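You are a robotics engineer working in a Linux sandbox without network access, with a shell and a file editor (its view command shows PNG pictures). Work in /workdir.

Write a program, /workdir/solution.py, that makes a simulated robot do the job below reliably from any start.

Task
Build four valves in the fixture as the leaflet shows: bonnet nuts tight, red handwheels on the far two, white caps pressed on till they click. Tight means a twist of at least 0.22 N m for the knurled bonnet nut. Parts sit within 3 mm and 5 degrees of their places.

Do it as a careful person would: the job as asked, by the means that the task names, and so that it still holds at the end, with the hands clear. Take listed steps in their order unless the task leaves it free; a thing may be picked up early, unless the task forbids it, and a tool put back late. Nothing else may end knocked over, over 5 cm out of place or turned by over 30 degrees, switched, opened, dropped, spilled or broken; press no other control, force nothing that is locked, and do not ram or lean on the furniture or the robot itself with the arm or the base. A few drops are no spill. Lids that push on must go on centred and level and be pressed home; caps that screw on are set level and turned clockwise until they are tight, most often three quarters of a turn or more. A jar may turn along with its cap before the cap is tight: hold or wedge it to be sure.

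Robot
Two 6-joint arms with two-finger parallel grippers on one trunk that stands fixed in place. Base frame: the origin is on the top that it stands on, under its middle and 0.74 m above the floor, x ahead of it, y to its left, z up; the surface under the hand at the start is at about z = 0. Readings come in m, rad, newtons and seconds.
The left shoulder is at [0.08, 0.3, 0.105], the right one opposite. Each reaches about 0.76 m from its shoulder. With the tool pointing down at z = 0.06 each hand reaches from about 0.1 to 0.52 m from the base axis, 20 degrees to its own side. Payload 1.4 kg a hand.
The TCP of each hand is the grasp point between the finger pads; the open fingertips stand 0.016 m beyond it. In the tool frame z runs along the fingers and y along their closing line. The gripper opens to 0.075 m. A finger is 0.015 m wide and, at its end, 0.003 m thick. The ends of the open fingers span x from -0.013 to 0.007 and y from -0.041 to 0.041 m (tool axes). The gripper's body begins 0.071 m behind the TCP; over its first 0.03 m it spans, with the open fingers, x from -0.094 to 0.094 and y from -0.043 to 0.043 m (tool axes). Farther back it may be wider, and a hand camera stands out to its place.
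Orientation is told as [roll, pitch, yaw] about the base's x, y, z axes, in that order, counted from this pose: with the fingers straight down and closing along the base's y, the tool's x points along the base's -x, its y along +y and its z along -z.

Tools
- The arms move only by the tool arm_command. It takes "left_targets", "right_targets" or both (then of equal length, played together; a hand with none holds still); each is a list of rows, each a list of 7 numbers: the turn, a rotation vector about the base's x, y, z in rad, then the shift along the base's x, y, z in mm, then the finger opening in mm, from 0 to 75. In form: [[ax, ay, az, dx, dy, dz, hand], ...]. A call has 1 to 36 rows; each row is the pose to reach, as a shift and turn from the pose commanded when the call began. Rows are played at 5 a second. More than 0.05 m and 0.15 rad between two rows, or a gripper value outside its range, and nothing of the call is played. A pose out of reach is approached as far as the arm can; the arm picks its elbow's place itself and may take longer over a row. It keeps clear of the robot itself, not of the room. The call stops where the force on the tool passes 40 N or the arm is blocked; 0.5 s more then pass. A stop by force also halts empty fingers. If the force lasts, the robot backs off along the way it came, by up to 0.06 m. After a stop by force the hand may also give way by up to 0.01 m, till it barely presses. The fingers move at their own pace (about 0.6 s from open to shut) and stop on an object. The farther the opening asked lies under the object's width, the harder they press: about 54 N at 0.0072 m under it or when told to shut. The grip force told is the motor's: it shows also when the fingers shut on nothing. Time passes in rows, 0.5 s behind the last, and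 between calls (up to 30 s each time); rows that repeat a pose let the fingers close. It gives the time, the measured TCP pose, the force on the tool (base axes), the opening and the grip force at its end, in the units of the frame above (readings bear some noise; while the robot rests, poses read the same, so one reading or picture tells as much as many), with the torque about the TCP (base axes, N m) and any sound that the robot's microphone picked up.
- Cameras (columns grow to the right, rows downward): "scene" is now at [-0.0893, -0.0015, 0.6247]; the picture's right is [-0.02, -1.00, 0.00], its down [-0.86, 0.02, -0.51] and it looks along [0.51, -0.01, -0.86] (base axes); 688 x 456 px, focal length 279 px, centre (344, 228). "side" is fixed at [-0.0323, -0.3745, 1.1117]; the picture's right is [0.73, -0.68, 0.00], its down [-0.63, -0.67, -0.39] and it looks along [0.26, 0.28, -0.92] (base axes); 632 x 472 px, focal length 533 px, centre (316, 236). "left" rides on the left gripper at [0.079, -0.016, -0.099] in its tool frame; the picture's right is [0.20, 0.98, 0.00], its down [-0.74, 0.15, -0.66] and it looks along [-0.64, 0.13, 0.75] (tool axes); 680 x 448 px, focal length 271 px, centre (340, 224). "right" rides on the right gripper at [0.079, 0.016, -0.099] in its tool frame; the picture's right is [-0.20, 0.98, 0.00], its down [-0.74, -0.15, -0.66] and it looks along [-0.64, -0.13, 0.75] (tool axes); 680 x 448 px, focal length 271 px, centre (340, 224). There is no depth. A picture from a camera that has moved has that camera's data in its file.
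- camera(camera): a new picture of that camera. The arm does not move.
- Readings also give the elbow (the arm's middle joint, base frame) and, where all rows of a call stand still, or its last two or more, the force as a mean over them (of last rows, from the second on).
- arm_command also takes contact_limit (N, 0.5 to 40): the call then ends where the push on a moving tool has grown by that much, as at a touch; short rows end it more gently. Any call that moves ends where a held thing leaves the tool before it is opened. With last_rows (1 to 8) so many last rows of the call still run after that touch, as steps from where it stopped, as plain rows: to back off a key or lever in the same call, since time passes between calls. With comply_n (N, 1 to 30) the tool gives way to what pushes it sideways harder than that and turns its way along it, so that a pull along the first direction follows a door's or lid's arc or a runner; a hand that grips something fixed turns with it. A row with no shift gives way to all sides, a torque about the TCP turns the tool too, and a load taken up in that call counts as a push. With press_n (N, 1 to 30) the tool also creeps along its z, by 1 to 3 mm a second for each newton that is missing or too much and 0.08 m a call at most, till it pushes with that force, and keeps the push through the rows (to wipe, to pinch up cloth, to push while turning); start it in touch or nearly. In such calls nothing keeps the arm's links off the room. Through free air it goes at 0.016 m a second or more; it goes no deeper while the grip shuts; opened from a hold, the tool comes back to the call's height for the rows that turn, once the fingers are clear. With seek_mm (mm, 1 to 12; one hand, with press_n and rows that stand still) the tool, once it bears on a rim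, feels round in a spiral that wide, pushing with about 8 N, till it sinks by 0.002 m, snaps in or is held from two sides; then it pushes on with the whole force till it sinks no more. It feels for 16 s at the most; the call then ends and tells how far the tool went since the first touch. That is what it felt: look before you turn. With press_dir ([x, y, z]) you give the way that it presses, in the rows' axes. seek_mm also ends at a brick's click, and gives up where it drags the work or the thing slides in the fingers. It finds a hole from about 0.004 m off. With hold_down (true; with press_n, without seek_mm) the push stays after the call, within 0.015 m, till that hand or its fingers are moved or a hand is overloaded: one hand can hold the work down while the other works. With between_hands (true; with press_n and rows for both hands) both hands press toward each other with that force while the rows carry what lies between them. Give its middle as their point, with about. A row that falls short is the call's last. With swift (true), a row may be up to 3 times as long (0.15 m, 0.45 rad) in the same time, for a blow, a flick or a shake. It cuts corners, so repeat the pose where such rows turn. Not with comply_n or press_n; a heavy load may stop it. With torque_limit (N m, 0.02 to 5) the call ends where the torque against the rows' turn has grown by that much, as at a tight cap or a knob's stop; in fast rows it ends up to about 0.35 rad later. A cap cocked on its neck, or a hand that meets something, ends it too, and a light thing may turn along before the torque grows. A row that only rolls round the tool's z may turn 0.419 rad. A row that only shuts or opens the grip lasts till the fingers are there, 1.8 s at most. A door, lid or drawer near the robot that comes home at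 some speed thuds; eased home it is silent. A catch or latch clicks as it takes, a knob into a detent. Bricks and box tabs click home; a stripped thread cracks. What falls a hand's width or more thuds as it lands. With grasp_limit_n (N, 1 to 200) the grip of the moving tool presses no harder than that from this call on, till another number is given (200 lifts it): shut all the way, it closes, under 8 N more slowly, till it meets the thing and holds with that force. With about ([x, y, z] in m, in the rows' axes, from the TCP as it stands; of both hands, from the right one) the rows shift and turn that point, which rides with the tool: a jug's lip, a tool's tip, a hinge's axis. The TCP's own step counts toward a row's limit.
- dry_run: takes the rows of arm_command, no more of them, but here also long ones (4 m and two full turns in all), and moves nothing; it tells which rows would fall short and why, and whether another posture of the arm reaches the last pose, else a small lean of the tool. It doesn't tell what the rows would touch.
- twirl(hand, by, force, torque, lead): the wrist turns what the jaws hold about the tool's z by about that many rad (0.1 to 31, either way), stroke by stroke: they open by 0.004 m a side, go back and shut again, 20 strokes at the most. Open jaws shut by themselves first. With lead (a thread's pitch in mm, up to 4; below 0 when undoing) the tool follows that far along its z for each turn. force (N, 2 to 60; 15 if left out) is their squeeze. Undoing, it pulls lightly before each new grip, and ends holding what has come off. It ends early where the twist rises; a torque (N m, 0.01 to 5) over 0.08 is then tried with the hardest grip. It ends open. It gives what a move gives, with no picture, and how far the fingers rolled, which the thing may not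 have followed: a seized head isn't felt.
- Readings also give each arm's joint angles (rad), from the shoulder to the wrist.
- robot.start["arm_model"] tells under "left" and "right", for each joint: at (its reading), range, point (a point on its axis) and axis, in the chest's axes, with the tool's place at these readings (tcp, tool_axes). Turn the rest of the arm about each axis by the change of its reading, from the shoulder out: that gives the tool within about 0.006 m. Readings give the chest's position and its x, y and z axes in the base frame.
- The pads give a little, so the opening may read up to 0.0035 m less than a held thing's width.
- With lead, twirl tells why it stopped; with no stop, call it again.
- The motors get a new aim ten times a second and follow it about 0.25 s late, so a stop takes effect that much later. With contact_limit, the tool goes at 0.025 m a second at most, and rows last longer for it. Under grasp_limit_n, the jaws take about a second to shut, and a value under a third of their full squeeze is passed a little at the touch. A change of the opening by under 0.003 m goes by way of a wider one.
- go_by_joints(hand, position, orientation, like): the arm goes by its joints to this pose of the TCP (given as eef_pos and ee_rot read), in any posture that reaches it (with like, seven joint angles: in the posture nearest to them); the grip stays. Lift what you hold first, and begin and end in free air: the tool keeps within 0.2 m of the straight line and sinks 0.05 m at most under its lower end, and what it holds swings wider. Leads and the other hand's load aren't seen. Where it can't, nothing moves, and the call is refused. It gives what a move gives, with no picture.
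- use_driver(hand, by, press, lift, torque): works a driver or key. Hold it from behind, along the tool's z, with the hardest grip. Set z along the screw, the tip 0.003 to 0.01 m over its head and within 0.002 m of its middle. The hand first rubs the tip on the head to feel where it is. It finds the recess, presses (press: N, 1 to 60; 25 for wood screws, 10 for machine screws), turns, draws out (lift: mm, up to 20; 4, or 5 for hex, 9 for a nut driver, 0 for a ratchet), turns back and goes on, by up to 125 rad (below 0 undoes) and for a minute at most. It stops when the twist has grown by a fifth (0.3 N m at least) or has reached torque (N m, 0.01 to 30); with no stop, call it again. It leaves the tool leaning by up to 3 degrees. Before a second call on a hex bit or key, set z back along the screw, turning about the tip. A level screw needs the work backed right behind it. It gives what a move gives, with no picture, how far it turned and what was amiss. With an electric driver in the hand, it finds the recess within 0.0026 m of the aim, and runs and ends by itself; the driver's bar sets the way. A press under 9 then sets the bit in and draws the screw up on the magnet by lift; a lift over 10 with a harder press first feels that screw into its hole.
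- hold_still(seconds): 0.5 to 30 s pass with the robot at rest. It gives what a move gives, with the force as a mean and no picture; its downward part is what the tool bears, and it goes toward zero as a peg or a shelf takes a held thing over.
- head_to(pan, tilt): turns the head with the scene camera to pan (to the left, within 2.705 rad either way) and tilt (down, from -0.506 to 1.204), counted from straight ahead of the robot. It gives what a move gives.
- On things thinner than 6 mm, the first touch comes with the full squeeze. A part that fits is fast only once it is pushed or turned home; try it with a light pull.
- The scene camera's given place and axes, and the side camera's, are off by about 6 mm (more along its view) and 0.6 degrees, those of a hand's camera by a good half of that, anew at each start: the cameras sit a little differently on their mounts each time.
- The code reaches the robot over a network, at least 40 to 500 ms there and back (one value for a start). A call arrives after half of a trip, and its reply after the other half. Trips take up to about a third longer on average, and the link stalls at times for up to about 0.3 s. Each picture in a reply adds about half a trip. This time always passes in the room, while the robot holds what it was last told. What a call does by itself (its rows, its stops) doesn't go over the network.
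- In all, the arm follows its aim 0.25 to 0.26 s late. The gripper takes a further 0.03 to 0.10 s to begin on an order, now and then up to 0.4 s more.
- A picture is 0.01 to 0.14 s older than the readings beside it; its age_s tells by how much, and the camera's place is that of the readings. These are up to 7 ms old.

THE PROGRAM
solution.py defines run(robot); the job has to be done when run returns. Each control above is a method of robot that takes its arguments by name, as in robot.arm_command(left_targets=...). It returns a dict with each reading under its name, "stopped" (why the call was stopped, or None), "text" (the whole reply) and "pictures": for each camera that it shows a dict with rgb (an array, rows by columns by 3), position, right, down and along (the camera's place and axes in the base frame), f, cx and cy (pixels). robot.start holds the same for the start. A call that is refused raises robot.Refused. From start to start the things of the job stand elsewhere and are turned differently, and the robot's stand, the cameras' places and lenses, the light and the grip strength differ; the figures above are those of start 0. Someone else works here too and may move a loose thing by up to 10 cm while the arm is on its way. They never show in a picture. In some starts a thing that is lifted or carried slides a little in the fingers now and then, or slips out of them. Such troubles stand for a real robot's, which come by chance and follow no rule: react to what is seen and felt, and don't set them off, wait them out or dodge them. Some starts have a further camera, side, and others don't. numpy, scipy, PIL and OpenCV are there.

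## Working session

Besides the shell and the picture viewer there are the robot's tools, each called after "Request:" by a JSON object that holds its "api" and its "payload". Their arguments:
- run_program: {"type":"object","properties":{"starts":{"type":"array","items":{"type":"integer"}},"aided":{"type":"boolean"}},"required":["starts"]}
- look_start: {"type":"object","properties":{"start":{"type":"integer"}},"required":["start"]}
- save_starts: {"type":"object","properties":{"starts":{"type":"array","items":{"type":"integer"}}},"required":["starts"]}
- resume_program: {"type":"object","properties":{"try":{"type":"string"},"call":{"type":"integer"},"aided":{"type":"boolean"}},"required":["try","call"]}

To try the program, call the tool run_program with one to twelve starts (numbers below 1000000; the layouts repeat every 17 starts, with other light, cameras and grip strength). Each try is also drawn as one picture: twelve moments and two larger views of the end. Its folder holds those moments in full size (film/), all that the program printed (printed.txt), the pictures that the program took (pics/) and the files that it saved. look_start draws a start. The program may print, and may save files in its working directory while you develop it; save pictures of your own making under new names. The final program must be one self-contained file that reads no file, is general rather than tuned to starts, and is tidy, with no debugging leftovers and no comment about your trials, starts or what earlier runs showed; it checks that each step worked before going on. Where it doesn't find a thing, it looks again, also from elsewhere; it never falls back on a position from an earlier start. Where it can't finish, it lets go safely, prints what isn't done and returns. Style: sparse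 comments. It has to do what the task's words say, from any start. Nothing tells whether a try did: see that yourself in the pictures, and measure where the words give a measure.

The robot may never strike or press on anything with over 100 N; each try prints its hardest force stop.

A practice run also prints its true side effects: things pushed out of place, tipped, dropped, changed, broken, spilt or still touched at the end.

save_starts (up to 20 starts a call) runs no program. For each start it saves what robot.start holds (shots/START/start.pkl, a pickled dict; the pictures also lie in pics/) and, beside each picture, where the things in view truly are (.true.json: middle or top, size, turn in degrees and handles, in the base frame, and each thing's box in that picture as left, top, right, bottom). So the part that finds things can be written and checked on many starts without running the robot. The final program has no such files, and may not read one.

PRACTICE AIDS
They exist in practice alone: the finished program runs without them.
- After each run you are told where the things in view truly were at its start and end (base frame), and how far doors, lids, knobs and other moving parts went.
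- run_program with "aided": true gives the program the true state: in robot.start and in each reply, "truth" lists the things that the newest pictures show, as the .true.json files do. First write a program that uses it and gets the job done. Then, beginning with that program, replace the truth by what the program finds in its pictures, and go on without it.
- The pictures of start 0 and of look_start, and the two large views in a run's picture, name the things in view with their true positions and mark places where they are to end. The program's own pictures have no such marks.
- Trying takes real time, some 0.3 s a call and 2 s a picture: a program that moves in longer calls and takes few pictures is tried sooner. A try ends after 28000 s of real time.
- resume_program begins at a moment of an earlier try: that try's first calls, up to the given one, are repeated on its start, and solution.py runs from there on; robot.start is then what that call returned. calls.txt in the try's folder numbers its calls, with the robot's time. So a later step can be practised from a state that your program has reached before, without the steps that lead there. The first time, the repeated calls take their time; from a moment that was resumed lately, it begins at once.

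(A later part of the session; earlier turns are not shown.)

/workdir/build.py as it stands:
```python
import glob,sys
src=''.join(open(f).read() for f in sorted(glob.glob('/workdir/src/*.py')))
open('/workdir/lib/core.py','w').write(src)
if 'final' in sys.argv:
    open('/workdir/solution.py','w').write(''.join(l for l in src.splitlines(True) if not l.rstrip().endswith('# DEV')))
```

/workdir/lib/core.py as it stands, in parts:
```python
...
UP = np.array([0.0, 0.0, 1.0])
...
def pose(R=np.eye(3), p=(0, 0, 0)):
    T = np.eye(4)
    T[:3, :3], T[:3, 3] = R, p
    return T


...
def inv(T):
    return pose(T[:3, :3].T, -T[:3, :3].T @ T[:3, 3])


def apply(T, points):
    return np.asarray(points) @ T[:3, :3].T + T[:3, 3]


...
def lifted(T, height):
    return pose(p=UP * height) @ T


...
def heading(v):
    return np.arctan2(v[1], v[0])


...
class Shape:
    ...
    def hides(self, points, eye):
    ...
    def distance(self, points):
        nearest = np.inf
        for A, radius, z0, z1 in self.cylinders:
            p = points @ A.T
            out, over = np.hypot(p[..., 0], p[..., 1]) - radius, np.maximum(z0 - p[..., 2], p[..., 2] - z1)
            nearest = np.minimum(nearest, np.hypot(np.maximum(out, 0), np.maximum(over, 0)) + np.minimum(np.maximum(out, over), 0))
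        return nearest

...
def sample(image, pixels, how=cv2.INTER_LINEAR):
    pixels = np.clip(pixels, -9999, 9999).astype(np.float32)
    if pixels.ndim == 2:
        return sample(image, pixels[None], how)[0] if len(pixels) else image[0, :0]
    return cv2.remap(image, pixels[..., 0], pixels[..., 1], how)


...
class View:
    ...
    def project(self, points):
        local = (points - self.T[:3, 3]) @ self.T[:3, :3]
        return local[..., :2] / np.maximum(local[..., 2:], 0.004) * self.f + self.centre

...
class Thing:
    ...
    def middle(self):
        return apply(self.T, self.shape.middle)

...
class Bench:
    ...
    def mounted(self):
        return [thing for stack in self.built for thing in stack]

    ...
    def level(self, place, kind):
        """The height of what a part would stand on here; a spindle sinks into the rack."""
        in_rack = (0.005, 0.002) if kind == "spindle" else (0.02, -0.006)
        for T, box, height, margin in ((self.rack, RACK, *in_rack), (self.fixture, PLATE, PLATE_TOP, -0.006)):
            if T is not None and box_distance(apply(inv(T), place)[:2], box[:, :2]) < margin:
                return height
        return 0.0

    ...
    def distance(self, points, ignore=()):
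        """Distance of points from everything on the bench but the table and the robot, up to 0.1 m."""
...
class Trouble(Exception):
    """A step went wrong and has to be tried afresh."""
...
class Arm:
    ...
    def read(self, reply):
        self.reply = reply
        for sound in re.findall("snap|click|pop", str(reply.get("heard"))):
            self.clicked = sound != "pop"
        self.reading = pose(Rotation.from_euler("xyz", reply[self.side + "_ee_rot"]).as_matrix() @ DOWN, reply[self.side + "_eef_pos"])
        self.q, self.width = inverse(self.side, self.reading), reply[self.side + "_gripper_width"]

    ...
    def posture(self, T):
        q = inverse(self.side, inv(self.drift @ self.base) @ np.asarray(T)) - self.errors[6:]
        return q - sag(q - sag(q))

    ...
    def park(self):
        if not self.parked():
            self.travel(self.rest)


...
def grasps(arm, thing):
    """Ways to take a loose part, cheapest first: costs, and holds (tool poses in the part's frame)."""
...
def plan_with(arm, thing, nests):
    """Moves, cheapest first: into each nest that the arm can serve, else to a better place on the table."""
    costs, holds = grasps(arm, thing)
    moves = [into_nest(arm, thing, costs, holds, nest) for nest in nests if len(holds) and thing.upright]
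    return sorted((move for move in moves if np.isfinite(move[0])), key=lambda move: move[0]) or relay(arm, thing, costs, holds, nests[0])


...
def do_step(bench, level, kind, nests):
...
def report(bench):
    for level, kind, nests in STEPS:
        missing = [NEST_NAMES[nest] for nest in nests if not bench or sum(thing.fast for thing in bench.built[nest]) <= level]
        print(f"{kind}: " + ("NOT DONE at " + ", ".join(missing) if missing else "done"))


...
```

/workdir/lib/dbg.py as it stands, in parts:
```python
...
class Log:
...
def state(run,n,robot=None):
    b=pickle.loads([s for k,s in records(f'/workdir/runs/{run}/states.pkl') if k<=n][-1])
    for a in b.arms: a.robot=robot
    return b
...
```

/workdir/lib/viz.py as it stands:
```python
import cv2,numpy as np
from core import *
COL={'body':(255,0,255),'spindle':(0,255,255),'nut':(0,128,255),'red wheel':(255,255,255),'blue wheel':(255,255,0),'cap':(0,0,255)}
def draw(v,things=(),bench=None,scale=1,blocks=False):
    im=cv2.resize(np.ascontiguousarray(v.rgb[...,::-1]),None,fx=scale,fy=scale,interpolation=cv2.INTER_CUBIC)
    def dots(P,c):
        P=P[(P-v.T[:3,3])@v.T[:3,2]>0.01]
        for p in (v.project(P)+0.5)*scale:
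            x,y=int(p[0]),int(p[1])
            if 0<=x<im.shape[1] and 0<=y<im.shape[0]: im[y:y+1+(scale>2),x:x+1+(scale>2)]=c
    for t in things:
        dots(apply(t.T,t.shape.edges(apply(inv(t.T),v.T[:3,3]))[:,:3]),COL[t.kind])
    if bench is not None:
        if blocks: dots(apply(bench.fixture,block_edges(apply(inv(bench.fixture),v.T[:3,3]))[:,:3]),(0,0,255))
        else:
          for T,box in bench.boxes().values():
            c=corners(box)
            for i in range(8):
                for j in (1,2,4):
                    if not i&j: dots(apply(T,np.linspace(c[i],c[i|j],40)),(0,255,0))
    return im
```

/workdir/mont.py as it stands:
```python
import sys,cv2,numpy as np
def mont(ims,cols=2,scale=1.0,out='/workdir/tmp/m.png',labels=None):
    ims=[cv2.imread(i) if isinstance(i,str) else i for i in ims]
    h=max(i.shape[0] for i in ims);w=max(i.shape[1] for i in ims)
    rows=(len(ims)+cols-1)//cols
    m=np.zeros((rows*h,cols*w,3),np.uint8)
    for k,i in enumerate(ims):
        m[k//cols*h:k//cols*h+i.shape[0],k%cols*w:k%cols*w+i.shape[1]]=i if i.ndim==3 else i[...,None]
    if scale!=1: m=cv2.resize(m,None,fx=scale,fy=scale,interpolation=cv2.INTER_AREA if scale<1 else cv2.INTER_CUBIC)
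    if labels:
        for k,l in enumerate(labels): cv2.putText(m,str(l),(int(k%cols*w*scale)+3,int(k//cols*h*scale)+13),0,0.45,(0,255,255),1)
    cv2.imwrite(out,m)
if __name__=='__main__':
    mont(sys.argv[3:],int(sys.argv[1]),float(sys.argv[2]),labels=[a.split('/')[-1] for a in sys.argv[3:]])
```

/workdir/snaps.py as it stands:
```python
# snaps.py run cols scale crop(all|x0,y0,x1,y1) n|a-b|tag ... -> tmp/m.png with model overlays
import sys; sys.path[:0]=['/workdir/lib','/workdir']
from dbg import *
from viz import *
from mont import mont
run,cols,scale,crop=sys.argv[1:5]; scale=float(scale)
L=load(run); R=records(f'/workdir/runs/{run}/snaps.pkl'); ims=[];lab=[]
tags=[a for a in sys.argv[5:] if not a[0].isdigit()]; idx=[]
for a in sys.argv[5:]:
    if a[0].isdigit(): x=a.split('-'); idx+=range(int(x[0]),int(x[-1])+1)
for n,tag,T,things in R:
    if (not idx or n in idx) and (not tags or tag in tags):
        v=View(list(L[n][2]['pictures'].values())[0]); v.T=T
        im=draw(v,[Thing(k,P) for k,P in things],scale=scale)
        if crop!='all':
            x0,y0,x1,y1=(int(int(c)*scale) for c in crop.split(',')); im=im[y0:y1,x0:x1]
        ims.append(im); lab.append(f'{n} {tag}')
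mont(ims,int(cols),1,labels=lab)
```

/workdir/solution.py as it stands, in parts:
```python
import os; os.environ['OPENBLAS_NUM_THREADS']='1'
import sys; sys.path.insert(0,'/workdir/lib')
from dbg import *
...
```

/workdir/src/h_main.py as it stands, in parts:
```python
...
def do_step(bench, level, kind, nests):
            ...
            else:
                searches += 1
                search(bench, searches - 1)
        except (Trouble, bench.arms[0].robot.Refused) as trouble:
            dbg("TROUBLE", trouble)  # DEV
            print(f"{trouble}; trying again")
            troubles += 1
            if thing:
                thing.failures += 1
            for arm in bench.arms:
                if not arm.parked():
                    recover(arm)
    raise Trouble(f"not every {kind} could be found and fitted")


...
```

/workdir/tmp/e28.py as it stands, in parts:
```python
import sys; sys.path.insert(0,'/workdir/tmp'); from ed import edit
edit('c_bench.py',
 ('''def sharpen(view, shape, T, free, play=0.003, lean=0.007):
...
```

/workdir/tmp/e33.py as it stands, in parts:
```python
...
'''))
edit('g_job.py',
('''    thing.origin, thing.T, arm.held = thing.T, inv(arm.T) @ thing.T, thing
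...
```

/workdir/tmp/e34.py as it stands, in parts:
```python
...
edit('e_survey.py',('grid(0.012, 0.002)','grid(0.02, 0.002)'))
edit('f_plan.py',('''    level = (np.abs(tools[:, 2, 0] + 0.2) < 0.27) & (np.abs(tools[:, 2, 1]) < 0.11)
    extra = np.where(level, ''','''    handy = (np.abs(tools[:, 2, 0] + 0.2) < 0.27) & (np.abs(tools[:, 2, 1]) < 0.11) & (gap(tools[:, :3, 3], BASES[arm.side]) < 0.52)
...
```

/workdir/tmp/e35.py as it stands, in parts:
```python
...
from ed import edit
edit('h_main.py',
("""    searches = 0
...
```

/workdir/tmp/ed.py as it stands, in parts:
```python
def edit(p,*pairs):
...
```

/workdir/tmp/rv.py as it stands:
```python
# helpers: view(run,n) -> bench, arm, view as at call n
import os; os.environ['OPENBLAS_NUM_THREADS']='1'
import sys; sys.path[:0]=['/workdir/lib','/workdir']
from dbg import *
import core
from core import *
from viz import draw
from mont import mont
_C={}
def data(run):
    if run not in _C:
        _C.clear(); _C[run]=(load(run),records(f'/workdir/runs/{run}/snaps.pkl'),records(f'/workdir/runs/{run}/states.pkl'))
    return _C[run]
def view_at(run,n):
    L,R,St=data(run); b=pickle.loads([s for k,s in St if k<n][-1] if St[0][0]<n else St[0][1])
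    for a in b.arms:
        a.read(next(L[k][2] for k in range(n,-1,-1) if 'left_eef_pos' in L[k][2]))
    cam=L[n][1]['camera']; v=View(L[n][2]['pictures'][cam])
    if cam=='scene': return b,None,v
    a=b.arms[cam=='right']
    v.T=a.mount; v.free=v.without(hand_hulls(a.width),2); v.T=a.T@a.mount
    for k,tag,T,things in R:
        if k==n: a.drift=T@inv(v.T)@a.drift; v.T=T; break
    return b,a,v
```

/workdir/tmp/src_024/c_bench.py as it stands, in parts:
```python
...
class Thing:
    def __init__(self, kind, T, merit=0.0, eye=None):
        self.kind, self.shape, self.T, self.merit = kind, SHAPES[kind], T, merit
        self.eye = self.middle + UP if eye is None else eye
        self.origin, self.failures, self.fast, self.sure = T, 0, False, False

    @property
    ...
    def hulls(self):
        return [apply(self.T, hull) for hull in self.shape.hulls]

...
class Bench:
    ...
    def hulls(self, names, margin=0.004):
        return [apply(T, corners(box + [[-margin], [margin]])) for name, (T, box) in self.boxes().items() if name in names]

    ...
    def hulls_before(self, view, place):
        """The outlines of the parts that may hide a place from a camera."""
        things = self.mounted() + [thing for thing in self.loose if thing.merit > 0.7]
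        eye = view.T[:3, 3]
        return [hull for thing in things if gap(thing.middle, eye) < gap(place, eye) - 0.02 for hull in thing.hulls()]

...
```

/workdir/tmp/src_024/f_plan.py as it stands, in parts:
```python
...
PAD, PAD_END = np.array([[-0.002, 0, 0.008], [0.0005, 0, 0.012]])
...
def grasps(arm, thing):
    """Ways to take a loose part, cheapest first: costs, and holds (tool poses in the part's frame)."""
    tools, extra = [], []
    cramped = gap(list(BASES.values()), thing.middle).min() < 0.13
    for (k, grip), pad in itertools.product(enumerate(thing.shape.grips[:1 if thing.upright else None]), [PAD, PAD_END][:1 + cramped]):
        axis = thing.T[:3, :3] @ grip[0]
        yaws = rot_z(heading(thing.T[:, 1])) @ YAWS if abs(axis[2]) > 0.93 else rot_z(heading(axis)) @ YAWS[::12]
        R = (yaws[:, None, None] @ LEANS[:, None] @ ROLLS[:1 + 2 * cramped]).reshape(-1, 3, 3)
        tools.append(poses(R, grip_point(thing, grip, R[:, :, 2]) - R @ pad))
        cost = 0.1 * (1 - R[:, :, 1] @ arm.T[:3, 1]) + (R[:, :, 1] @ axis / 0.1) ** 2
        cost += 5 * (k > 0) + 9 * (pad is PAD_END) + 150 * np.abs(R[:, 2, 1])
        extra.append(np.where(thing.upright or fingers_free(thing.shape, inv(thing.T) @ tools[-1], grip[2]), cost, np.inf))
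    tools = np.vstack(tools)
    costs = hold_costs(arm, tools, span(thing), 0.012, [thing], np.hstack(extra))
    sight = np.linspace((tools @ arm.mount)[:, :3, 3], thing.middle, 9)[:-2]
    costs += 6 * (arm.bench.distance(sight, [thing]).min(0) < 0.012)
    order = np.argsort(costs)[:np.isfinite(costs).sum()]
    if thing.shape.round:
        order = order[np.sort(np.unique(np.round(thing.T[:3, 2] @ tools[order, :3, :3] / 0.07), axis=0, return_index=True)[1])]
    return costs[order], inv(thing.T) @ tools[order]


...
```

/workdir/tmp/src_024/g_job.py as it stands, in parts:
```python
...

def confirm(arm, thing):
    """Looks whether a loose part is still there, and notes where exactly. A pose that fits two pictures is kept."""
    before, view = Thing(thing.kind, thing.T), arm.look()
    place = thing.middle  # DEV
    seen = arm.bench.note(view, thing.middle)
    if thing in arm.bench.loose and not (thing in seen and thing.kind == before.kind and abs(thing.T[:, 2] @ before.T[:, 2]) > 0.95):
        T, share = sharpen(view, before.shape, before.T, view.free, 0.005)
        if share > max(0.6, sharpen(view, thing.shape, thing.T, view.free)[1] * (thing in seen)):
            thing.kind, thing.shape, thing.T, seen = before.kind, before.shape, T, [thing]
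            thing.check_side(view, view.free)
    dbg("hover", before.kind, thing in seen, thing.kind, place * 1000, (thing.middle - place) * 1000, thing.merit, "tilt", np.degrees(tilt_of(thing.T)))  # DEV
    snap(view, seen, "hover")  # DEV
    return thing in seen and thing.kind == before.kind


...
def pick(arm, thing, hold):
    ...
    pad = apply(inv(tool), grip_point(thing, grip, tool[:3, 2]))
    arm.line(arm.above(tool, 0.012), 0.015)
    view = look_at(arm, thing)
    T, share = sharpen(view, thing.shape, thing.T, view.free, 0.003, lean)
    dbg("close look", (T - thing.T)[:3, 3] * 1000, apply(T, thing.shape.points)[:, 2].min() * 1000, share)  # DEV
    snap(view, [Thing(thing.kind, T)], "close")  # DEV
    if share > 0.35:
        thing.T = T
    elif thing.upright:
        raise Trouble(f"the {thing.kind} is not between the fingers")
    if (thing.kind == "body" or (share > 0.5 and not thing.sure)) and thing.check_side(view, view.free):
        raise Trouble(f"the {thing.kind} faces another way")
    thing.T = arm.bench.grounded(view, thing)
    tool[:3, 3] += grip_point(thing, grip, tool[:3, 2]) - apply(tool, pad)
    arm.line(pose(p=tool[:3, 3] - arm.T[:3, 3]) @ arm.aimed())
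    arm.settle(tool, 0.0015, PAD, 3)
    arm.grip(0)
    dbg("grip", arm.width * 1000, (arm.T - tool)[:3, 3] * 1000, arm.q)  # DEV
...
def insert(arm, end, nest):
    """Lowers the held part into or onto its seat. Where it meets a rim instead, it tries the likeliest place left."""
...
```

View /workdir/tmp/m.png

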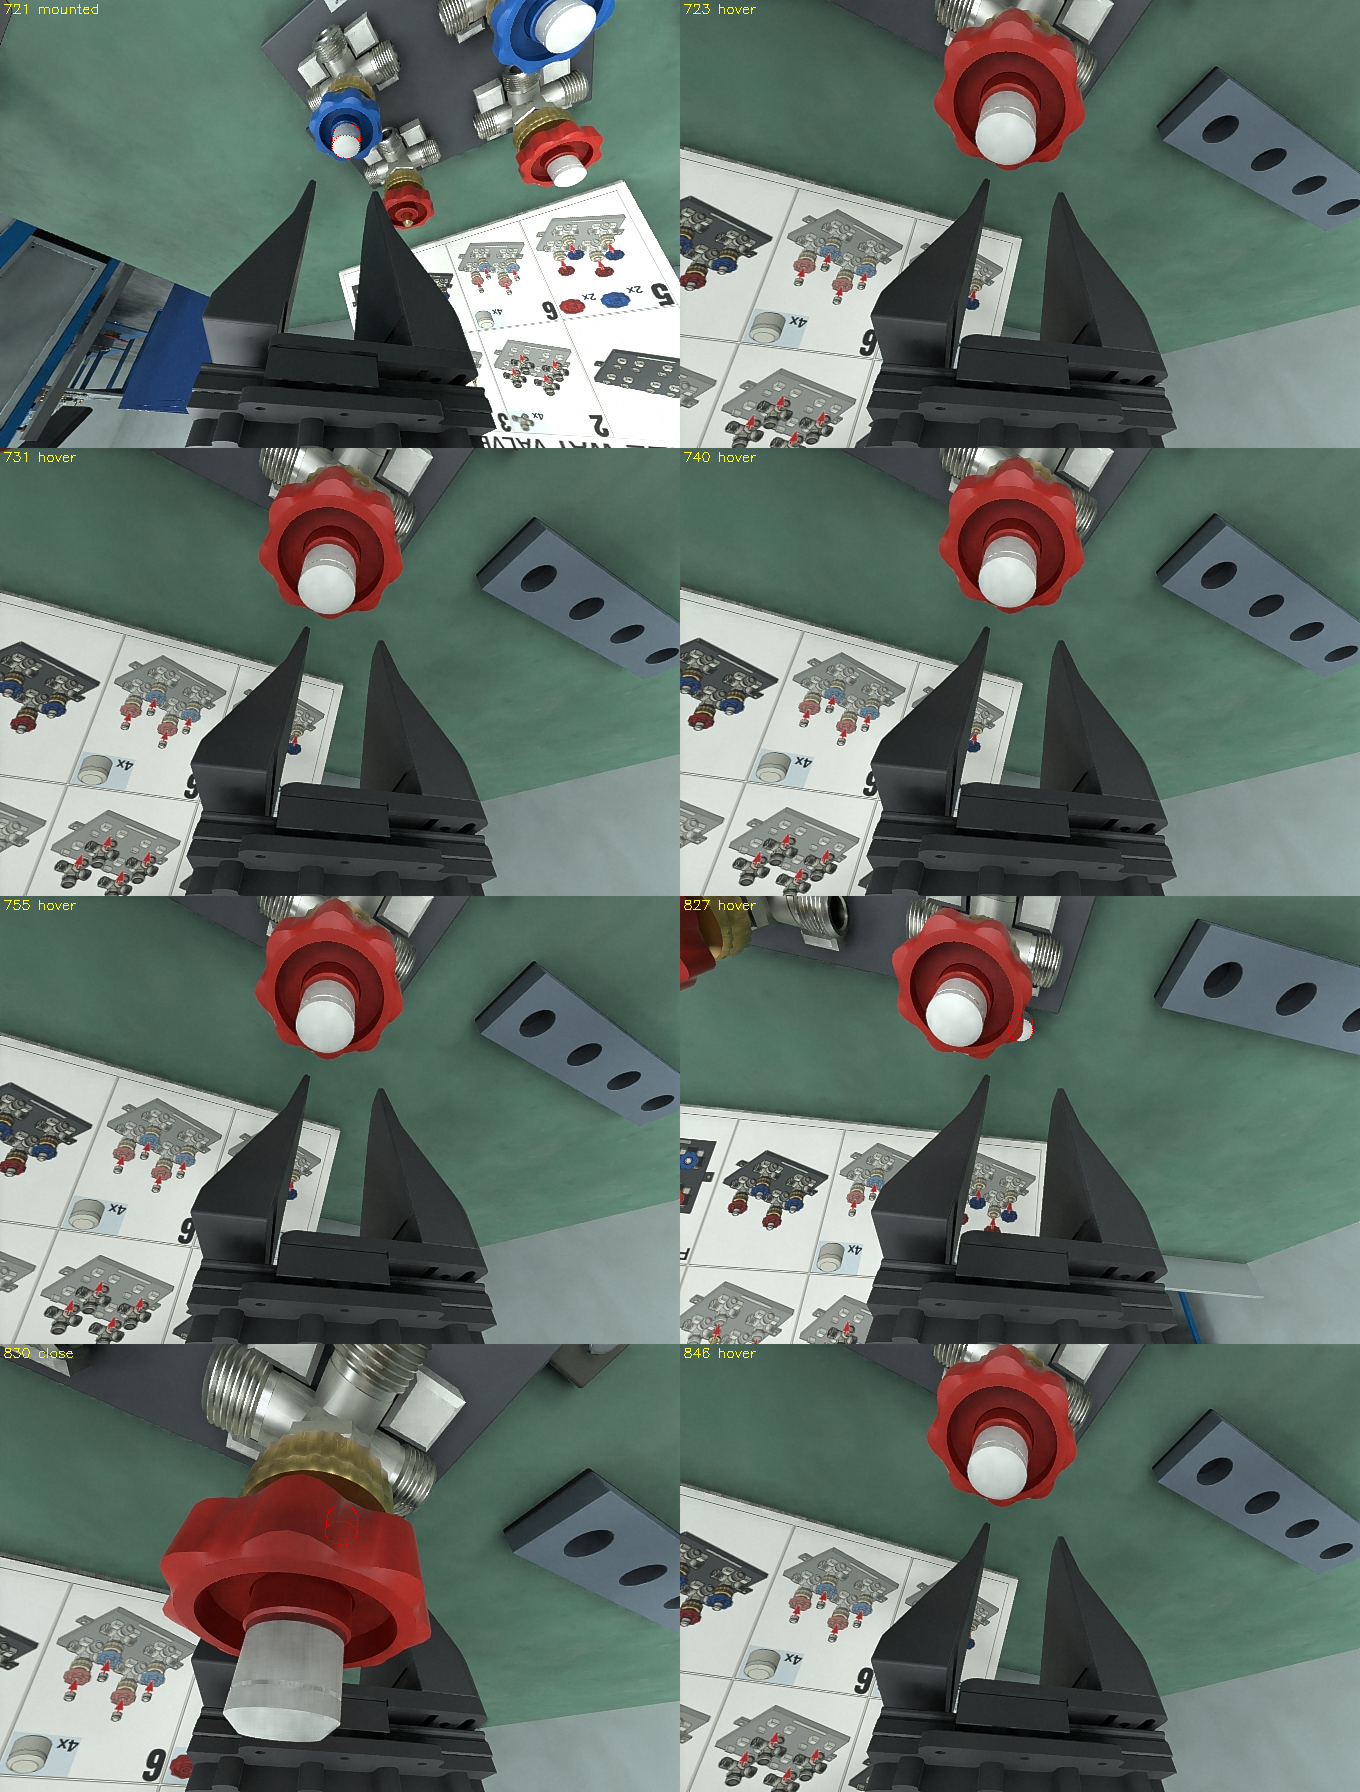

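```bash
cd /workdir && for r in runs/0{17,19,22,23,24}_start{2,19,53,36,70}; do [ -f $r/trace.txt ] && echo $r && grep -E "FETCH .* cap" $r/trace.txt; done; cat lib/dbg.py; cat tmp/x8.py | head -40
```

```text
runs/019_start19
789 FETCH left cap [419.4 139.9 7.9]
811 FETCH left cap [177.7 228.4 7.2]
836 FETCH left cap [502.4 224.0 7.2]
860 FETCH left cap [301.4 210.7 7.3]
runs/023_start53
640 FETCH left cap [183.3 228.7 7.3]
664 FETCH left cap [508.4 222.0 8.0]
684 FETCH left cap [309.3 209.4 7.4]
702 FETCH left cap [425.0 136.4 8.1]
722 FETCH left cap [140.3 -1.5 7.2]
import pickle,time,sys,os,traceback
import numpy as np, cv2
np.set_printoptions(precision=3,suppress=True,linewidth=170)
S={'log':None}
def fmt(a):
    if isinstance(a,(float,np.floating)): return f'{a:.2f}'
    if isinstance(a,(list,tuple)) and a and isinstance(a[0],float): a=np.array(a)
    if isinstance(a,np.ndarray): return '['+' '.join(f'{x:.2f}' if abs(a).max()<3.2 else f'{x:.1f}' for x in a.ravel())+']'
    return str(a)
def dbg(*a):
    line=' '.join(fmt(x) for x in a)
    if S['log'] is None:
        if S.get('echo'): print(line)
        return
    with open('trace.txt','a') as f: f.write(f"{S['log'].n} {line}\n")
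def snap(view,things,tag):
    if S['log'] is None: return
    with open('snaps.pkl','ab') as f: pickle.dump((S['log'].n,tag,view.T,[(t.kind,t.T) for t in things]),f)
def checkpoint(bench):
    if S['log'] is None: return
    with open('states.pkl','ab') as f: pickle.dump((S['log'].n,pickle.dumps(bench)),f)
class Log:
    def __init__(s,robot,n=0):
        s._r=robot; s.start=robot.start; s.Refused=robot.Refused; s.n=n; S['log']=s
        s._f=open('log.pkl','wb')
        for k in range(n): pickle.dump(None,s._f)
        pickle.dump(('start',{},robot.start),s._f)
    def __getattr__(s,name):
        if name.startswith('__'): raise AttributeError(name)
        def call(**kw):
            s.n+=1
            if s.n>S.get('cap',1700): raise Done('call cap')
            o=getattr(s._r,name)(**kw)
            extra=[l for l in o['text'].split('\n') if not l.startswith(('left_','right_','chest','head','clock','stops so','left joints','right joints','taken'))]
            if extra: dbg('   >>',name,extra)
            pickle.dump((name,kw,{**o,'pictures':{c:{**p,'rgb':cv2.imencode('.png',np.ascontiguousarray(p['rgb']))[1]} for c,p in o.get('pictures',{}).items()}}),s._f); s._f.flush()
            return o
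        return call
    def __reduce__(s): return (type(None),())
def records(path):
    out=[]
    with open(path,'rb') as f:
        while True:
            try: out.append(pickle.load(f))
            except (EOFError,pickle.UnpicklingError): return out
class Pic(dict):
    def __getitem__(s,k):
        v=dict.__getitem__(s,k)
        return cv2.imdecode(v,1) if k=='rgb' and v.ndim<3 else v
def load(run):
    L=records(f'/workdir/runs/{run}/log.pkl')
    for r in L:
        if r: r[2]['pictures']={c:Pic(p) for c,p in r[2].get('pictures',{}).items()}
    return L
def state(run,n,robot=None):
    b=pickle.loads([s for k,s in records(f'/workdir/runs/{run}/states.pkl') if k<=n][-1])
    for a in b.arms: a.robot=robot
    return b
class Done(Exception): pass
class Replay:
    class Refused(Exception): pass
    def __init__(s,L,n=0): s.L=L; s.n=n; s.start=next(r for r in L if r)[2]
    def __getattr__(s,name):
        if name.startswith('__'): raise AttributeError(name)
        def call(**kw):
            s.n+=1
            if s.n>=len(s.L) or s.L[s.n][0]!=name: raise Done(f'{s.n} {name}')
            return s.L[s.n][2]
        return call
    def __reduce__(s): return (type(None),())
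def guarded(f):
    def run(robot):
        try: f(robot)
        except Exception as e:
            dbg(traceback.format_exc()); print('EXC',repr(e))
    return run
def truth_near(reply,p,r=0.035):
    return [(t['name'].split()[-1],t['centre'][:2],t['foot_top_z'],t['yaw'],t['tilt']) for t in reply.get('truth') or [] if np.hypot(t['centre'][0]-p[0],t['centre'][1]-p[1])<r]
from rv import *
core.VERBOSE=True; S["echo"]=1
for run,n,kind in (('022_start27',384,'spindle'),('022_start27',393,'spindle'),('022_start27',410,'spindle'),('017_start5',902,'cap'),('019_start22',1191,'cap'),('019_start5',810,'cap')):
  b=state(run,n); t=[t for t in b.loose if t.kind==kind and t.middle[0]<0.15 and abs(t.middle[1])<0.3][0]
  print(run,t.middle,'axis',t.T[:3,2])
  for arm in b.arms:
    t0=time.time()
    print(arm.side,'barred',len(arm.barred),'grasp',grasps(arm,t)[0][:3])
    c,first,*rest=best_push(arm,t)
    if first is None: print(' no push'); continue
    q=arm.posture(first)
    p=Thing(t.kind,pose(p=0.85*rest[0])@t.T)
    print(' push %.0f'%c,'lean %.0f'%np.degrees(np.arcsin(-first[2,0])),rest,'flat %.2f'%(first[:3,1]@unit(rest[0])),q,np.ravel(arm.room([q],0.002)),'%.1fs'%(time.time()-t0),[grasps(a,p)[0][:1] for a in b.arms])
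```

```bash
cd /workdir/tmp && cat > y1.py <<'EOF'
from rv import *
for run,n in (('025_start1005',721),('023_start53',702),('025_start1005',656)):
  b=state(run,n); t=[t for t in b.loose if t.kind=='cap' and abs(t.middle[0]-0.42)<0.02][0]
  print(run,t.middle, b.leaflet[:3,3])
  for arm in b.arms:
    c,h=grasps(arm,t)
    tools=t.T@h
    print(arm.side,len(c))
    for ci,T in list(zip(c,tools))[:30]:
        out=[]
        for up in (0.012,0.08):
            eye=(lifted(T,up)@arm.mount)[:3,3]
            pts=apply(t.T,t.shape.points)
            hid=np.zeros(len(pts),bool)
            for o in b.mounted():
                hid|=o.shape.hides(apply(inv(o.T),pts),apply(inv(o.T),eye))
            out.append(hid.mean())
        print('  %.1f'%ci,'lean %.0f'%np.degrees(np.arcsin(-T[2,0])),'yaw %.0f'%np.degrees(heading(-T[:,0])),arm.posture(T),np.round(out,2))
    print([ (round(m[0],1),m[3]) for m in plan_with(arm,t,[1])])
EOF
python3 y1.py
```

```text
025_start1005 [0.42  0.127 0.007] [ 0.559 -0.023  0.   ]
left 5
  8.1 lean 6 yaw -0 [-0.409  0.638 -0.18  -0.501  0.042  0.366] [0.83 0.45]
  8.4 lean -0 yaw -0 [-0.393  0.735 -0.332 -0.356  0.004  0.352] [1.   0.18]
  10.0 lean -6 yaw -0 [-0.38   0.845 -0.502 -0.203 -0.032  0.336] [1. 0.]
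  11.5 lean 11 yaw 15 [-0.421  0.552 -0.047 -0.612  0.127  0.633] [1. 1.]
  13.8 lean -11 yaw 15 [-0.33   0.91  -0.591 -0.106 -0.105  0.54 ] [0.9 0. ]
[(np.float64(13.5), 1)]
right 0
[]
023_start53 [0.425 0.136 0.008] [ 0.566 -0.012  0.   ]
left 3
  3.7 lean 0 yaw -15 [-0.415  0.745 -0.35  -0.344  0.001  0.105] [0. 0.]
  7.9 lean 6 yaw -0 [-0.407  0.635 -0.177 -0.497  0.039  0.358] [0.08 0.22]
  9.7 lean -6 yaw -0 [-0.378  0.842 -0.497 -0.201 -0.035  0.327] [0.62 0.  ]
[(np.float64(29.4), None)]
right 0
[]
025_start1005 [0.42  0.127 0.007] [ 0.559 -0.023  0.   ]
left 5
  8.1 lean 6 yaw -0 [-0.407  0.634 -0.175 -0.502  0.044  0.368] [0.83 0.45]
  8.5 lean -0 yaw -0 [-0.391  0.731 -0.326 -0.358  0.005  0.354] [1.   0.18]
  9.4 lean -6 yaw -0 [-0.378  0.84  -0.494 -0.206 -0.031  0.338] [1. 0.]
  11.6 lean 11 yaw 15 [-0.42   0.548 -0.042 -0.613  0.129  0.636] [1. 1.]
  13.6 lean -11 yaw 15 [-0.328  0.904 -0.581 -0.11  -0.104  0.543] [0.9 0. ]
[(np.float64(13.5), 1)]
right 0
[]
```

```bash
cd /workdir/tmp && cat > y2.py <<'EOF'
from rv import *
import sys
run,n=sys.argv[1],int(sys.argv[2])
b=state(run,n); b.loose=[]
for a in b.arms: a.barred=[]
print([len(s) for s in b.built], b.fixture[:3,3])
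def hidden(arm,t,T,up):
    eye=(lifted(T,up)@arm.mount)[:3,3]
    pts=apply(t.T,t.shape.points); hid=np.zeros(len(pts),bool)
    for o in b.mounted(): hid|=o.shape.hides(apply(inv(o.T),pts),apply(inv(o.T),eye))
    return hid.mean()
for x in np.arange(0.135,-0.16,-0.015):
    row=''
    for y in np.arange(0.165,-0.166,-0.015):
        p=apply(b.fixture,[x,y,0])
        t=Thing('cap',pose(p=p+UP*b.level(p,'cap')))
        if b.distance((t.middle+UP*0.002)[None])[0]<0.0085: row+='   #'; continue
        b.loose=[t]
        cnt=0; vis=0
        for arm in b.arms:
            c,h=grasps(arm,t); cnt+=len(c)
            vis+=any(hidden(arm,t,T,0.012)<0.3 and hidden(arm,t,T,0.08)<0.3 for T in t.T@h)
        row+='%3d%s'%(cnt,' ' if vis or not cnt else '*')
        b.loose=[]
    print('%5.0f'%(x*1000),row,flush=True)
EOF
time python3 y2.py 025_start1005 721
```

```text
[5, 4, 5, 5] [0.322 0.045 0.   ]
  135  16  16  16  17  17  18  21  23  23  26  26  27  29  30  30  29  29  28  26  26  24  23  21 
  120  16  16  17  17  18  18  22  23  25  27  28  29  30  31  32  31  30  29  28  27  26  24  23 
  105  16  16  16  16  16  14  13  16  18  21  27  30  31  26  24  25  23  27  28  28  27  26  25 
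   90  16  17  16  16  12   2   1*  1*  1*  1   1   1   1   1*  0   1*  1*  1  16  18  28  27  25 
   75  12  11  16  16    #   #   #   #   #   #   #   #   #   #   #   #   #   #   # 16  29  28  26 
   60    # 12  15  11    #   #   #   #   #   #   #   #   #   #   #   #   #   #   # 14  30  29  27 
   45    #  1  14   8    #   #   #   #   #   #   #   #   #   #   #   #   #   #   # 14  31  30  29 
   30    #  0  16  13    #   #   #   #   #   #   #   #   #   #   #   #   #   #   # 16  31  31  29 
   15    #  8  16   0    #   #   #   #   #   #   #   #   #   #   #   #   #   #   #  0  26  32  31 
    0  15  17  14    #   #   #   #   #   #   #   #   #   #   #   #   #   #   #   #   # 19  31  32 
  -15  22  21  13    #   #   #   #   #   #   #   #   #   #   #   #   #   #   #   #   # 13  32  32 
  -30  22  25  16    #   #   #   #   #   #   #   #   #   #   #   #   #   #   #   #   # 25  32  32 
  -45  23  25  26   0    #   #   #   #   #   #   #   #   #   #   #   #   #   #   #  0  32  32  32 
  -60  24  26  29  17    #   #   #   #   #   #   #   #   #   #   #   #   #   #   # 11  32  32  32 
  -75  26  26  29  17    #   #   #   #   #   #   #   #   #   #   #   #   #   #   # 10  32  32  32 
  -90  26  28  29  18    # 23   0    #   #  0  16  20  17   0    #   #  0  26    # 10  32  32  32 
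 -105  24  27  30  19    #   #   #   #   #   #   #   #   #   #   #   #   #   #   # 23  32  32  32 
 -120  23  26  29  30  27  28  28  32  29  28  29  28  25  25  25  29  26  26  32  32  32  32  32 
 -135  25  25  27  32  32  32  31  32  32  32  32  32  32  32  32  32  32  32  32  32  32  32  32 
 -150  25  25  28  30  31  31  30  31  31  31  32  32  31  31  32  31  31  32  32  32  31  31  31 
real	1m2.574s
user	0m59.108s
sys	0m3.456s
```

```bash
cd /workdir && cat > tmp/e36.py <<'EOF'
import sys; sys.path.insert(0,'/workdir/tmp')
from ed import edit
edit('g_job.py',
('''def confirm(arm, thing):
''','''def hidden(arm, view, thing):
    """Whether a part that was seen well before now stands behind others, so that the picture tells nothing about it."""
    cover = view.cover(arm.bench.hulls_before(view, thing.middle), 3)
    return thing.merit > 0.85 and sample(cover, view.project(np.vstack(thing.hulls())), cv2.INTER_NEAREST).mean() > 0.4


def confirm(arm, thing):
'''),
('''    return thing in seen and thing.kind == before.kind
''','''    return thing.kind == before.kind and (thing in seen or (thing in arm.bench.loose and hidden(arm, view, thing)))
'''),
('''    elif thing.upright:
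        raise Trouble(f"the {thing.kind} is not between''','''    elif thing.upright and not hidden(arm, view, thing):
        raise Trouble(f"the {thing.kind} is not between'''))
edit('f_plan.py',
('''        cost += 5 * (k > 0) + 9 * (pad is PAD_END) + 150 * np.abs(R[:, 2, 1])
''','''        cost += 5 * (k > 0) + 9 * (pad is PAD_END) + 150 * np.abs(R[:, 2, 1]) + sum(3 * (R[:, :, 0] @ way > 0.95) for way in thing.tried)
'''),
('''    costs += 6 * (arm.bench.distance(sight, [thing]).min(0) < 0.012)
''','''    costs += np.interp(arm.bench.distance(sight, [thing]).min(0), [0, 0.011, 0.013], [14, 6, 0])
'''))
edit('c_bench.py',
('''        self.origin, self.failures, self.fast, self.sure = T, 0, False, False
''','''        self.origin, self.failures, self.tried, self.fast, self.sure = T, 0, [], False, False
'''))
edit('h_main.py',
('''                thing.failures += 1
            for arm''','''                thing.failures += 1
                thing.tried.append(arm.T[:3, 0])
            for arm'''))
EOF
python3 tmp/e36.py && python3 build.py && ls tmp/stub* && cat tmp/stub_res*.py 2>/dev/null
```

```text
tmp/stub_drops.py
tmp/stub_full.py
```

```bash
cd /workdir && cat > tmp/stub_resume.py <<'EOF'
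import os; os.environ['OPENBLAS_NUM_THREADS']='1'
import sys; sys.path.insert(0,'/workdir/lib')
from dbg import *
import core
RUN,N='025_start1005',721
@guarded
def run(robot):
    robot=Log(robot,N); bench=state(RUN,N,robot)
    for t in bench.loose+bench.mounted(): t.tried=[]
    for step in core.STEPS: core.do_step(bench,*step)
    for a in bench.arms: a.park()
    core.report(bench)
EOF
cp tmp/stub_resume.py solution.py; sed -n '719,723p' runs/025_start1005/calls.txt | cut -c1-120
```

```text
719 1484.9 s arm_command
720 1486.9 s arm_command
721 1487.3 s camera
722 1491.3 s arm_command
723 1491.8 s camera
```

Request:
{"api": "resume_program", "payload": {"try": "025_start1005", "call": 721, "aided": true}}

```text
start 1005: the program ran to its end; ended at 1524 s after 20 calls; force stops 0; side effects: none; picture: runs/026_start1005/film.png
truly, at the start (base frame, m): nickel-plated valve body middle [0.233, 0.406, 0.025], turned -165.0 degrees; valve spindle middle [0.471, 0.112, 0.032], turned -110.0 degrees; red handwheel middle [0.448, -0.085, 0.007], turned 16.0 degrees; nickel-plated valve body middle [0.09, 0.14, 0.025], turned -26.0 degrees; valve spindle middle [0.401, 0.498, 0.032], turned -129.0 degrees; red handwheel middle [0.231, -0.274, 0.007], turned 7.0 degrees; nickel-plated valve body middle [0.213, -0.162, 0.025], turned -43.0 degrees; valve spindle middle [0.46, 0.174, 0.032], turned -93.0 degrees; blue handwheel middle [0.461, -0.397, 0.007], turned -157.0 degrees; nickel-plated valve body middle [0.162, -0.049, 0.025], turned 117.0 degrees; valve spindle middle [0.524, 0.305, 0.032], turned -142.0 degrees; blue handwheel middle [0.438, -0.221, 0.007], turned 113.0 degrees; knurled bonnet nut middle [0.503, 0.002, 0.009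], turned -87.0 degrees; white spindle cap middle [0.178, 0.225, 0.007], turned -69.0 degrees; knurled bonnet nut middle [0.309, -0.104, 0.009], turned 66.0 degrees; white spindle cap middle [0.502, 0.219, 0.007], turned -77.0 degrees
truly, at the end (base frame, m): nickel-plated valve body middle [0.358, 0.105, 0.039], turned -91.0 degrees; valve spindle middle [0.37, -0.006, 0.075], turned -112.0 degrees; red handwheel middle [0.369, 0.104, 0.09], turned 45.0 degrees; nickel-plated valve body middle [0.358, -0.006, 0.039], turned -92.0 degrees; valve spindle middle [0.274, 0.105, 0.075], turned 149.0 degrees; red handwheel middle [0.369, -0.006, 0.09], turned 82.0 degrees; nickel-plated valve body middle [0.262, -0.005, 0.039], turned -91.0 degrees; valve spindle middle [0.274, -0.006, 0.075], turned -147.0 degrees; blue handwheel middle [0.273, 0.105, 0.09], turned -96.0 degrees; nickel-plated valve body middle [0.262, 0.105, 0.039], turned -91.0 degrees; blue handwheel middle [0.273, -0.006, 0.09], turned 114.0 degrees; knurled bonnet nut middle [0.37, 0.105, 0.066], turned 61.0 degrees; white spindle cap middle [0.274, 0.105, 0.104], turned -145.0 degrees; knurled bonnet nut middle [0.274, 0.105, 0.066], turned -72.0 degrees; white spindle cap middle [0.37, 0.104, 0.104], turned -93.0 degrees; knurled bonnet nut middle [0.37, -0.006, 0.066], turned -29.0 degrees
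body: done
spindle: done
nut: done
red wheel: done
blue wheel: done
cap: done
```

```bash
cd /workdir; cut -c1-200 runs/026_start1005/trace.txt; python3 snaps.py 026_start1005 3 0.7 all 721-850
```

```text
721 FETCH left cap [419.6 127.4 7.0]
723 hover cap False cap [419.6 127.4 7.0] [0.00 0.00 0.00] 1.20 tilt 0.04
724 plan 1 [369.7 -10.5 96.5] lean 0.20 0.20 tilt 0.04 0.00
726 close look [0.00 0.00 0.00] -0.22 0.00
728 grip 15.60 [0.69 -0.97 -0.30] [-0.42 0.55 -0.04 -0.62 0.13 0.63]
729 held [0.00 0.00 0.00] -0.06 0.00 0.00
732 sight [0.84 0.82 -0.42]
732 hold 0.88 0.88  [-0.03 0.01 0.12] [-0.00 0.00 0.00]
732 mounted spindle 1 [-0.75 -0.75 0.00] 0.00 0.86 31
734 aligned 0 [0.00 0.00 0.00] [-0.6 -0.3 14.7]
735 sink 10.04 [-0.2 -0.1 -12.7] [8.9 -7.4 4.0] [-0.12 0.11 -0.00]
736    >> arm_command ['heard: snap']
736 sink 8.22 [0.28 0.45 -1.82] [4.5 -4.5 5.8] [-0.12 0.11 -0.00]
737 sink 8.04 [-0.10 0.00 -0.18] [2.6 -2.3 5.4] [-0.12 0.11 -0.00]
737 sunk [-0.34 -0.21 0.10] [-0.27 -0.18 0.27]
740 sight [-0.17 -0.63 0.22]
740 mounted cap 1 [-0.72 -0.99 0.24] 0.00 1.00 61
```

View /workdir/tmp/m.png

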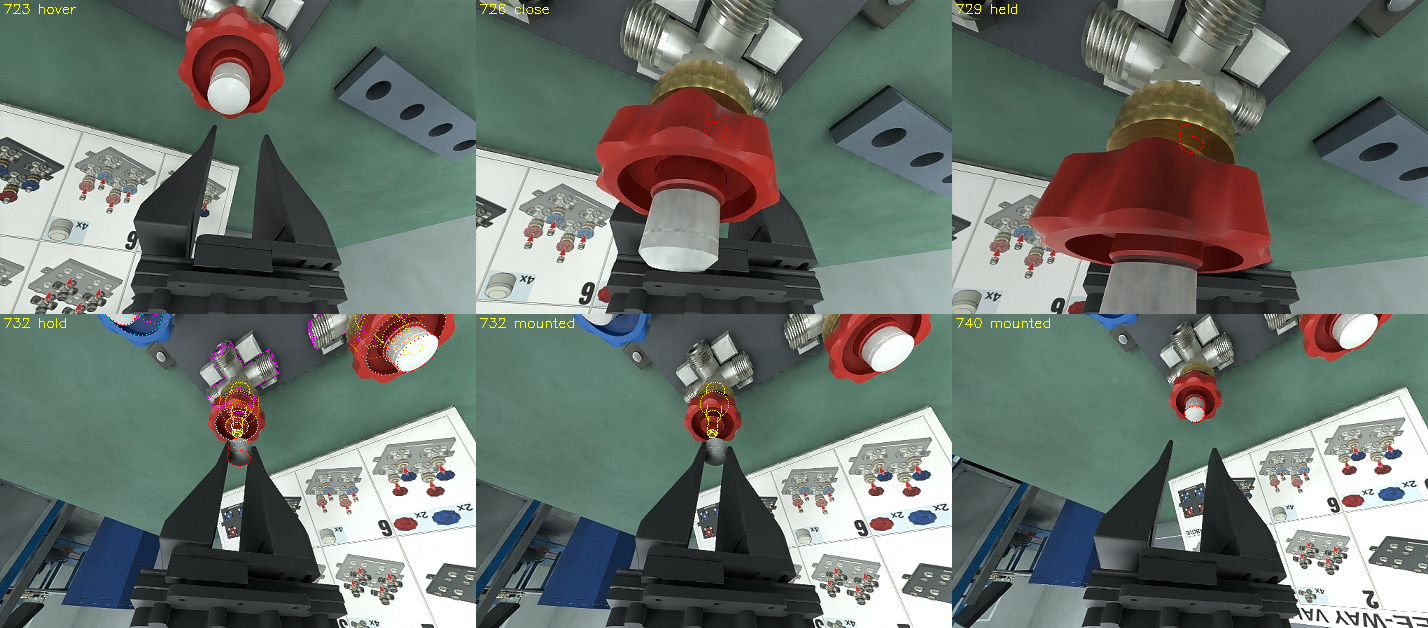

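```bash
cd /workdir && python3 build.py final && cat > tmp/lint.py <<'EOF'
import ast,sys,collections,builtins
src=open('/workdir/solution.py').read(); tree=ast.parse(src)
loads=collections.Counter(n.id for n in ast.walk(tree) if isinstance(n,ast.Name) and isinstance(n.ctx,ast.Load))
attrs=collections.Counter(n.attr for n in ast.walk(tree) if isinstance(n,ast.Attribute) and isinstance(n.ctx,ast.Load))
top=set(dir(builtins))
for n in tree.body:
    names=[]
    if isinstance(n,(ast.FunctionDef,ast.ClassDef)): names=[n.name]
    elif isinstance(n,ast.Assign): names=[m.id for t in n.targets for m in ast.walk(t) if isinstance(m,ast.Name)]
    elif isinstance(n,(ast.Import,ast.ImportFrom)): names=[a.asname or a.name for a in n.names]
    for m in names:
        if m in top: print('dup',m)
        top.add(m)
        if not loads[m]: print('unused top',m)
    if isinstance(n,ast.ClassDef):
        for f in n.body:
            if isinstance(f,ast.FunctionDef) and not attrs[f.name] and f.name!='__init__': print('unused method',f.name)
for a in {n.attr for n in ast.walk(tree) if isinstance(n,ast.Attribute) and isinstance(n.ctx,ast.Store)}:
    if not attrs[a]: print('unused attr',a)
funcs=[f for n in tree.body for f in ([n] if isinstance(n,ast.FunctionDef) else n.body if isinstance(n,ast.ClassDef) else []) if isinstance(f,ast.FunctionDef)]
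for f in funcs:
    st={n.id for n in ast.walk(f) if isinstance(n,ast.Name) and isinstance(n.ctx,ast.Store)}|{n.arg for n in ast.walk(f) if isinstance(n,ast.arg)}|{n.name for n in ast.walk(f) if isinstance(n,ast.FunctionDef) and n is not f}|{n.name for n in ast.walk(f) if isinstance(n,ast.ExceptHandler) and n.name}
    ld={n.id for n in ast.walk(f) if isinstance(n,ast.Name) and isinstance(n.ctx,ast.Load)}
    for m in st-ld-{'_','self'}: print('unused local',f.name,m)
    for m in ld-st-top: print('undefined',f.name,m)
    for m in st&top-set(dir(builtins)): print('shadow',f.name,m)
L=src.splitlines(); print(len(L),'lines; longest',sorted(map(len,L))[-12:], 'over130',sum(len(l)>130 for l in L))
EOF
python3 tmp/lint.py; grep -nE "dbg|snap\(|checkpoint|VERBOSE|DEV|truth|open\(" solution.py; grep -n "#" solution.py; cat runs/025_start1003/printed.txt; grep -E "FETCH|FASTEN|TROUBLE|PUSH|SEARCH" runs/025_start1003/trace.txt | head -50
```

```text
shadow moved twist
shadow inverse span
shadow open_finger_edges outlines
shadow hides hidden
shadow fit_edges twist
unused local fit_mount eye
shadow grip_point approach
shadow stroke_turns run
unused local fetch tool
1858 lines; longest [135, 137, 137, 137, 137, 138, 139, 139, 139, 142, 144, 154] over130 29
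14:# ---------------------------------------------------------------- geometry and kinematics
135:# ---------------------------------------------------------------- models of the fixture, the parts and the hand
288:# ---------------------------------------------------------------- pictures
452:# ---------------------------------------------------------------- what stands on the bench
455:NEAR = 0.0015  # metres a pixel, below which a part's edges can be fitted
796:# ---------------------------------------------------------------- one arm
880:    # ---- seeing
932:    # ---- moving
1117:# ---------------------------------------------------------------- first look round
1223:# ---------------------------------------------------------------- choosing grasps and moves
1425:# ---------------------------------------------------------------- handling parts
1689:        # It may have started cocked: back it off first.
1711:# ---------------------------------------------------------------- the job
body: done
spindle: done
nut: done
red wheel: done
blue wheel: done
cap: done
78 FETCH right body [205.1 -230.2 23.9]
104 FETCH right body [556.0 -411.9 25.5]
127 FETCH right body [510.4 14.1 23.9]
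152 FETCH left body [141.9 184.5 24.2]
177 FETCH left spindle [230.9 155.4 32.8]
201 FETCH left spindle [149.9 -74.0 31.4]
222 FETCH left spindle [307.1 234.3 33.2]
249 FETCH left spindle [431.2 195.2 32.2]
270 FETCH left nut [149.8 -141.5 10.7]
339 FASTEN left nut [272.9 3.8 71.7]
383 FETCH right nut [322.2 -437.0 8.6]
411 FASTEN right nut [272.7 -106.2 71.6]
453 FETCH right nut [472.2 -369.4 8.9]
500 FASTEN right nut [368.8 -106.5 71.8]
542 FETCH right nut [350.5 -223.8 9.2]
566 FASTEN right nut [369.5 3.7 71.8]
609 FETCH right red wheel [503.2 -166.8 5.9]
632 FETCH right red wheel [426.8 -568.0 6.2]
656 FETCH right blue wheel [474.1 -247.9 6.4]
695 FETCH right blue wheel [405.7 -481.5 8.5]
721 FETCH left cap [438.0 247.6 7.8]
742 FETCH left cap [341.0 379.4 7.5]
767 FETCH left cap [540.3 284.6 7.4]
786 FETCH left cap [142.3 282.3 7.2]
811 FETCH right cap [141.4 59.8 7.2]
```

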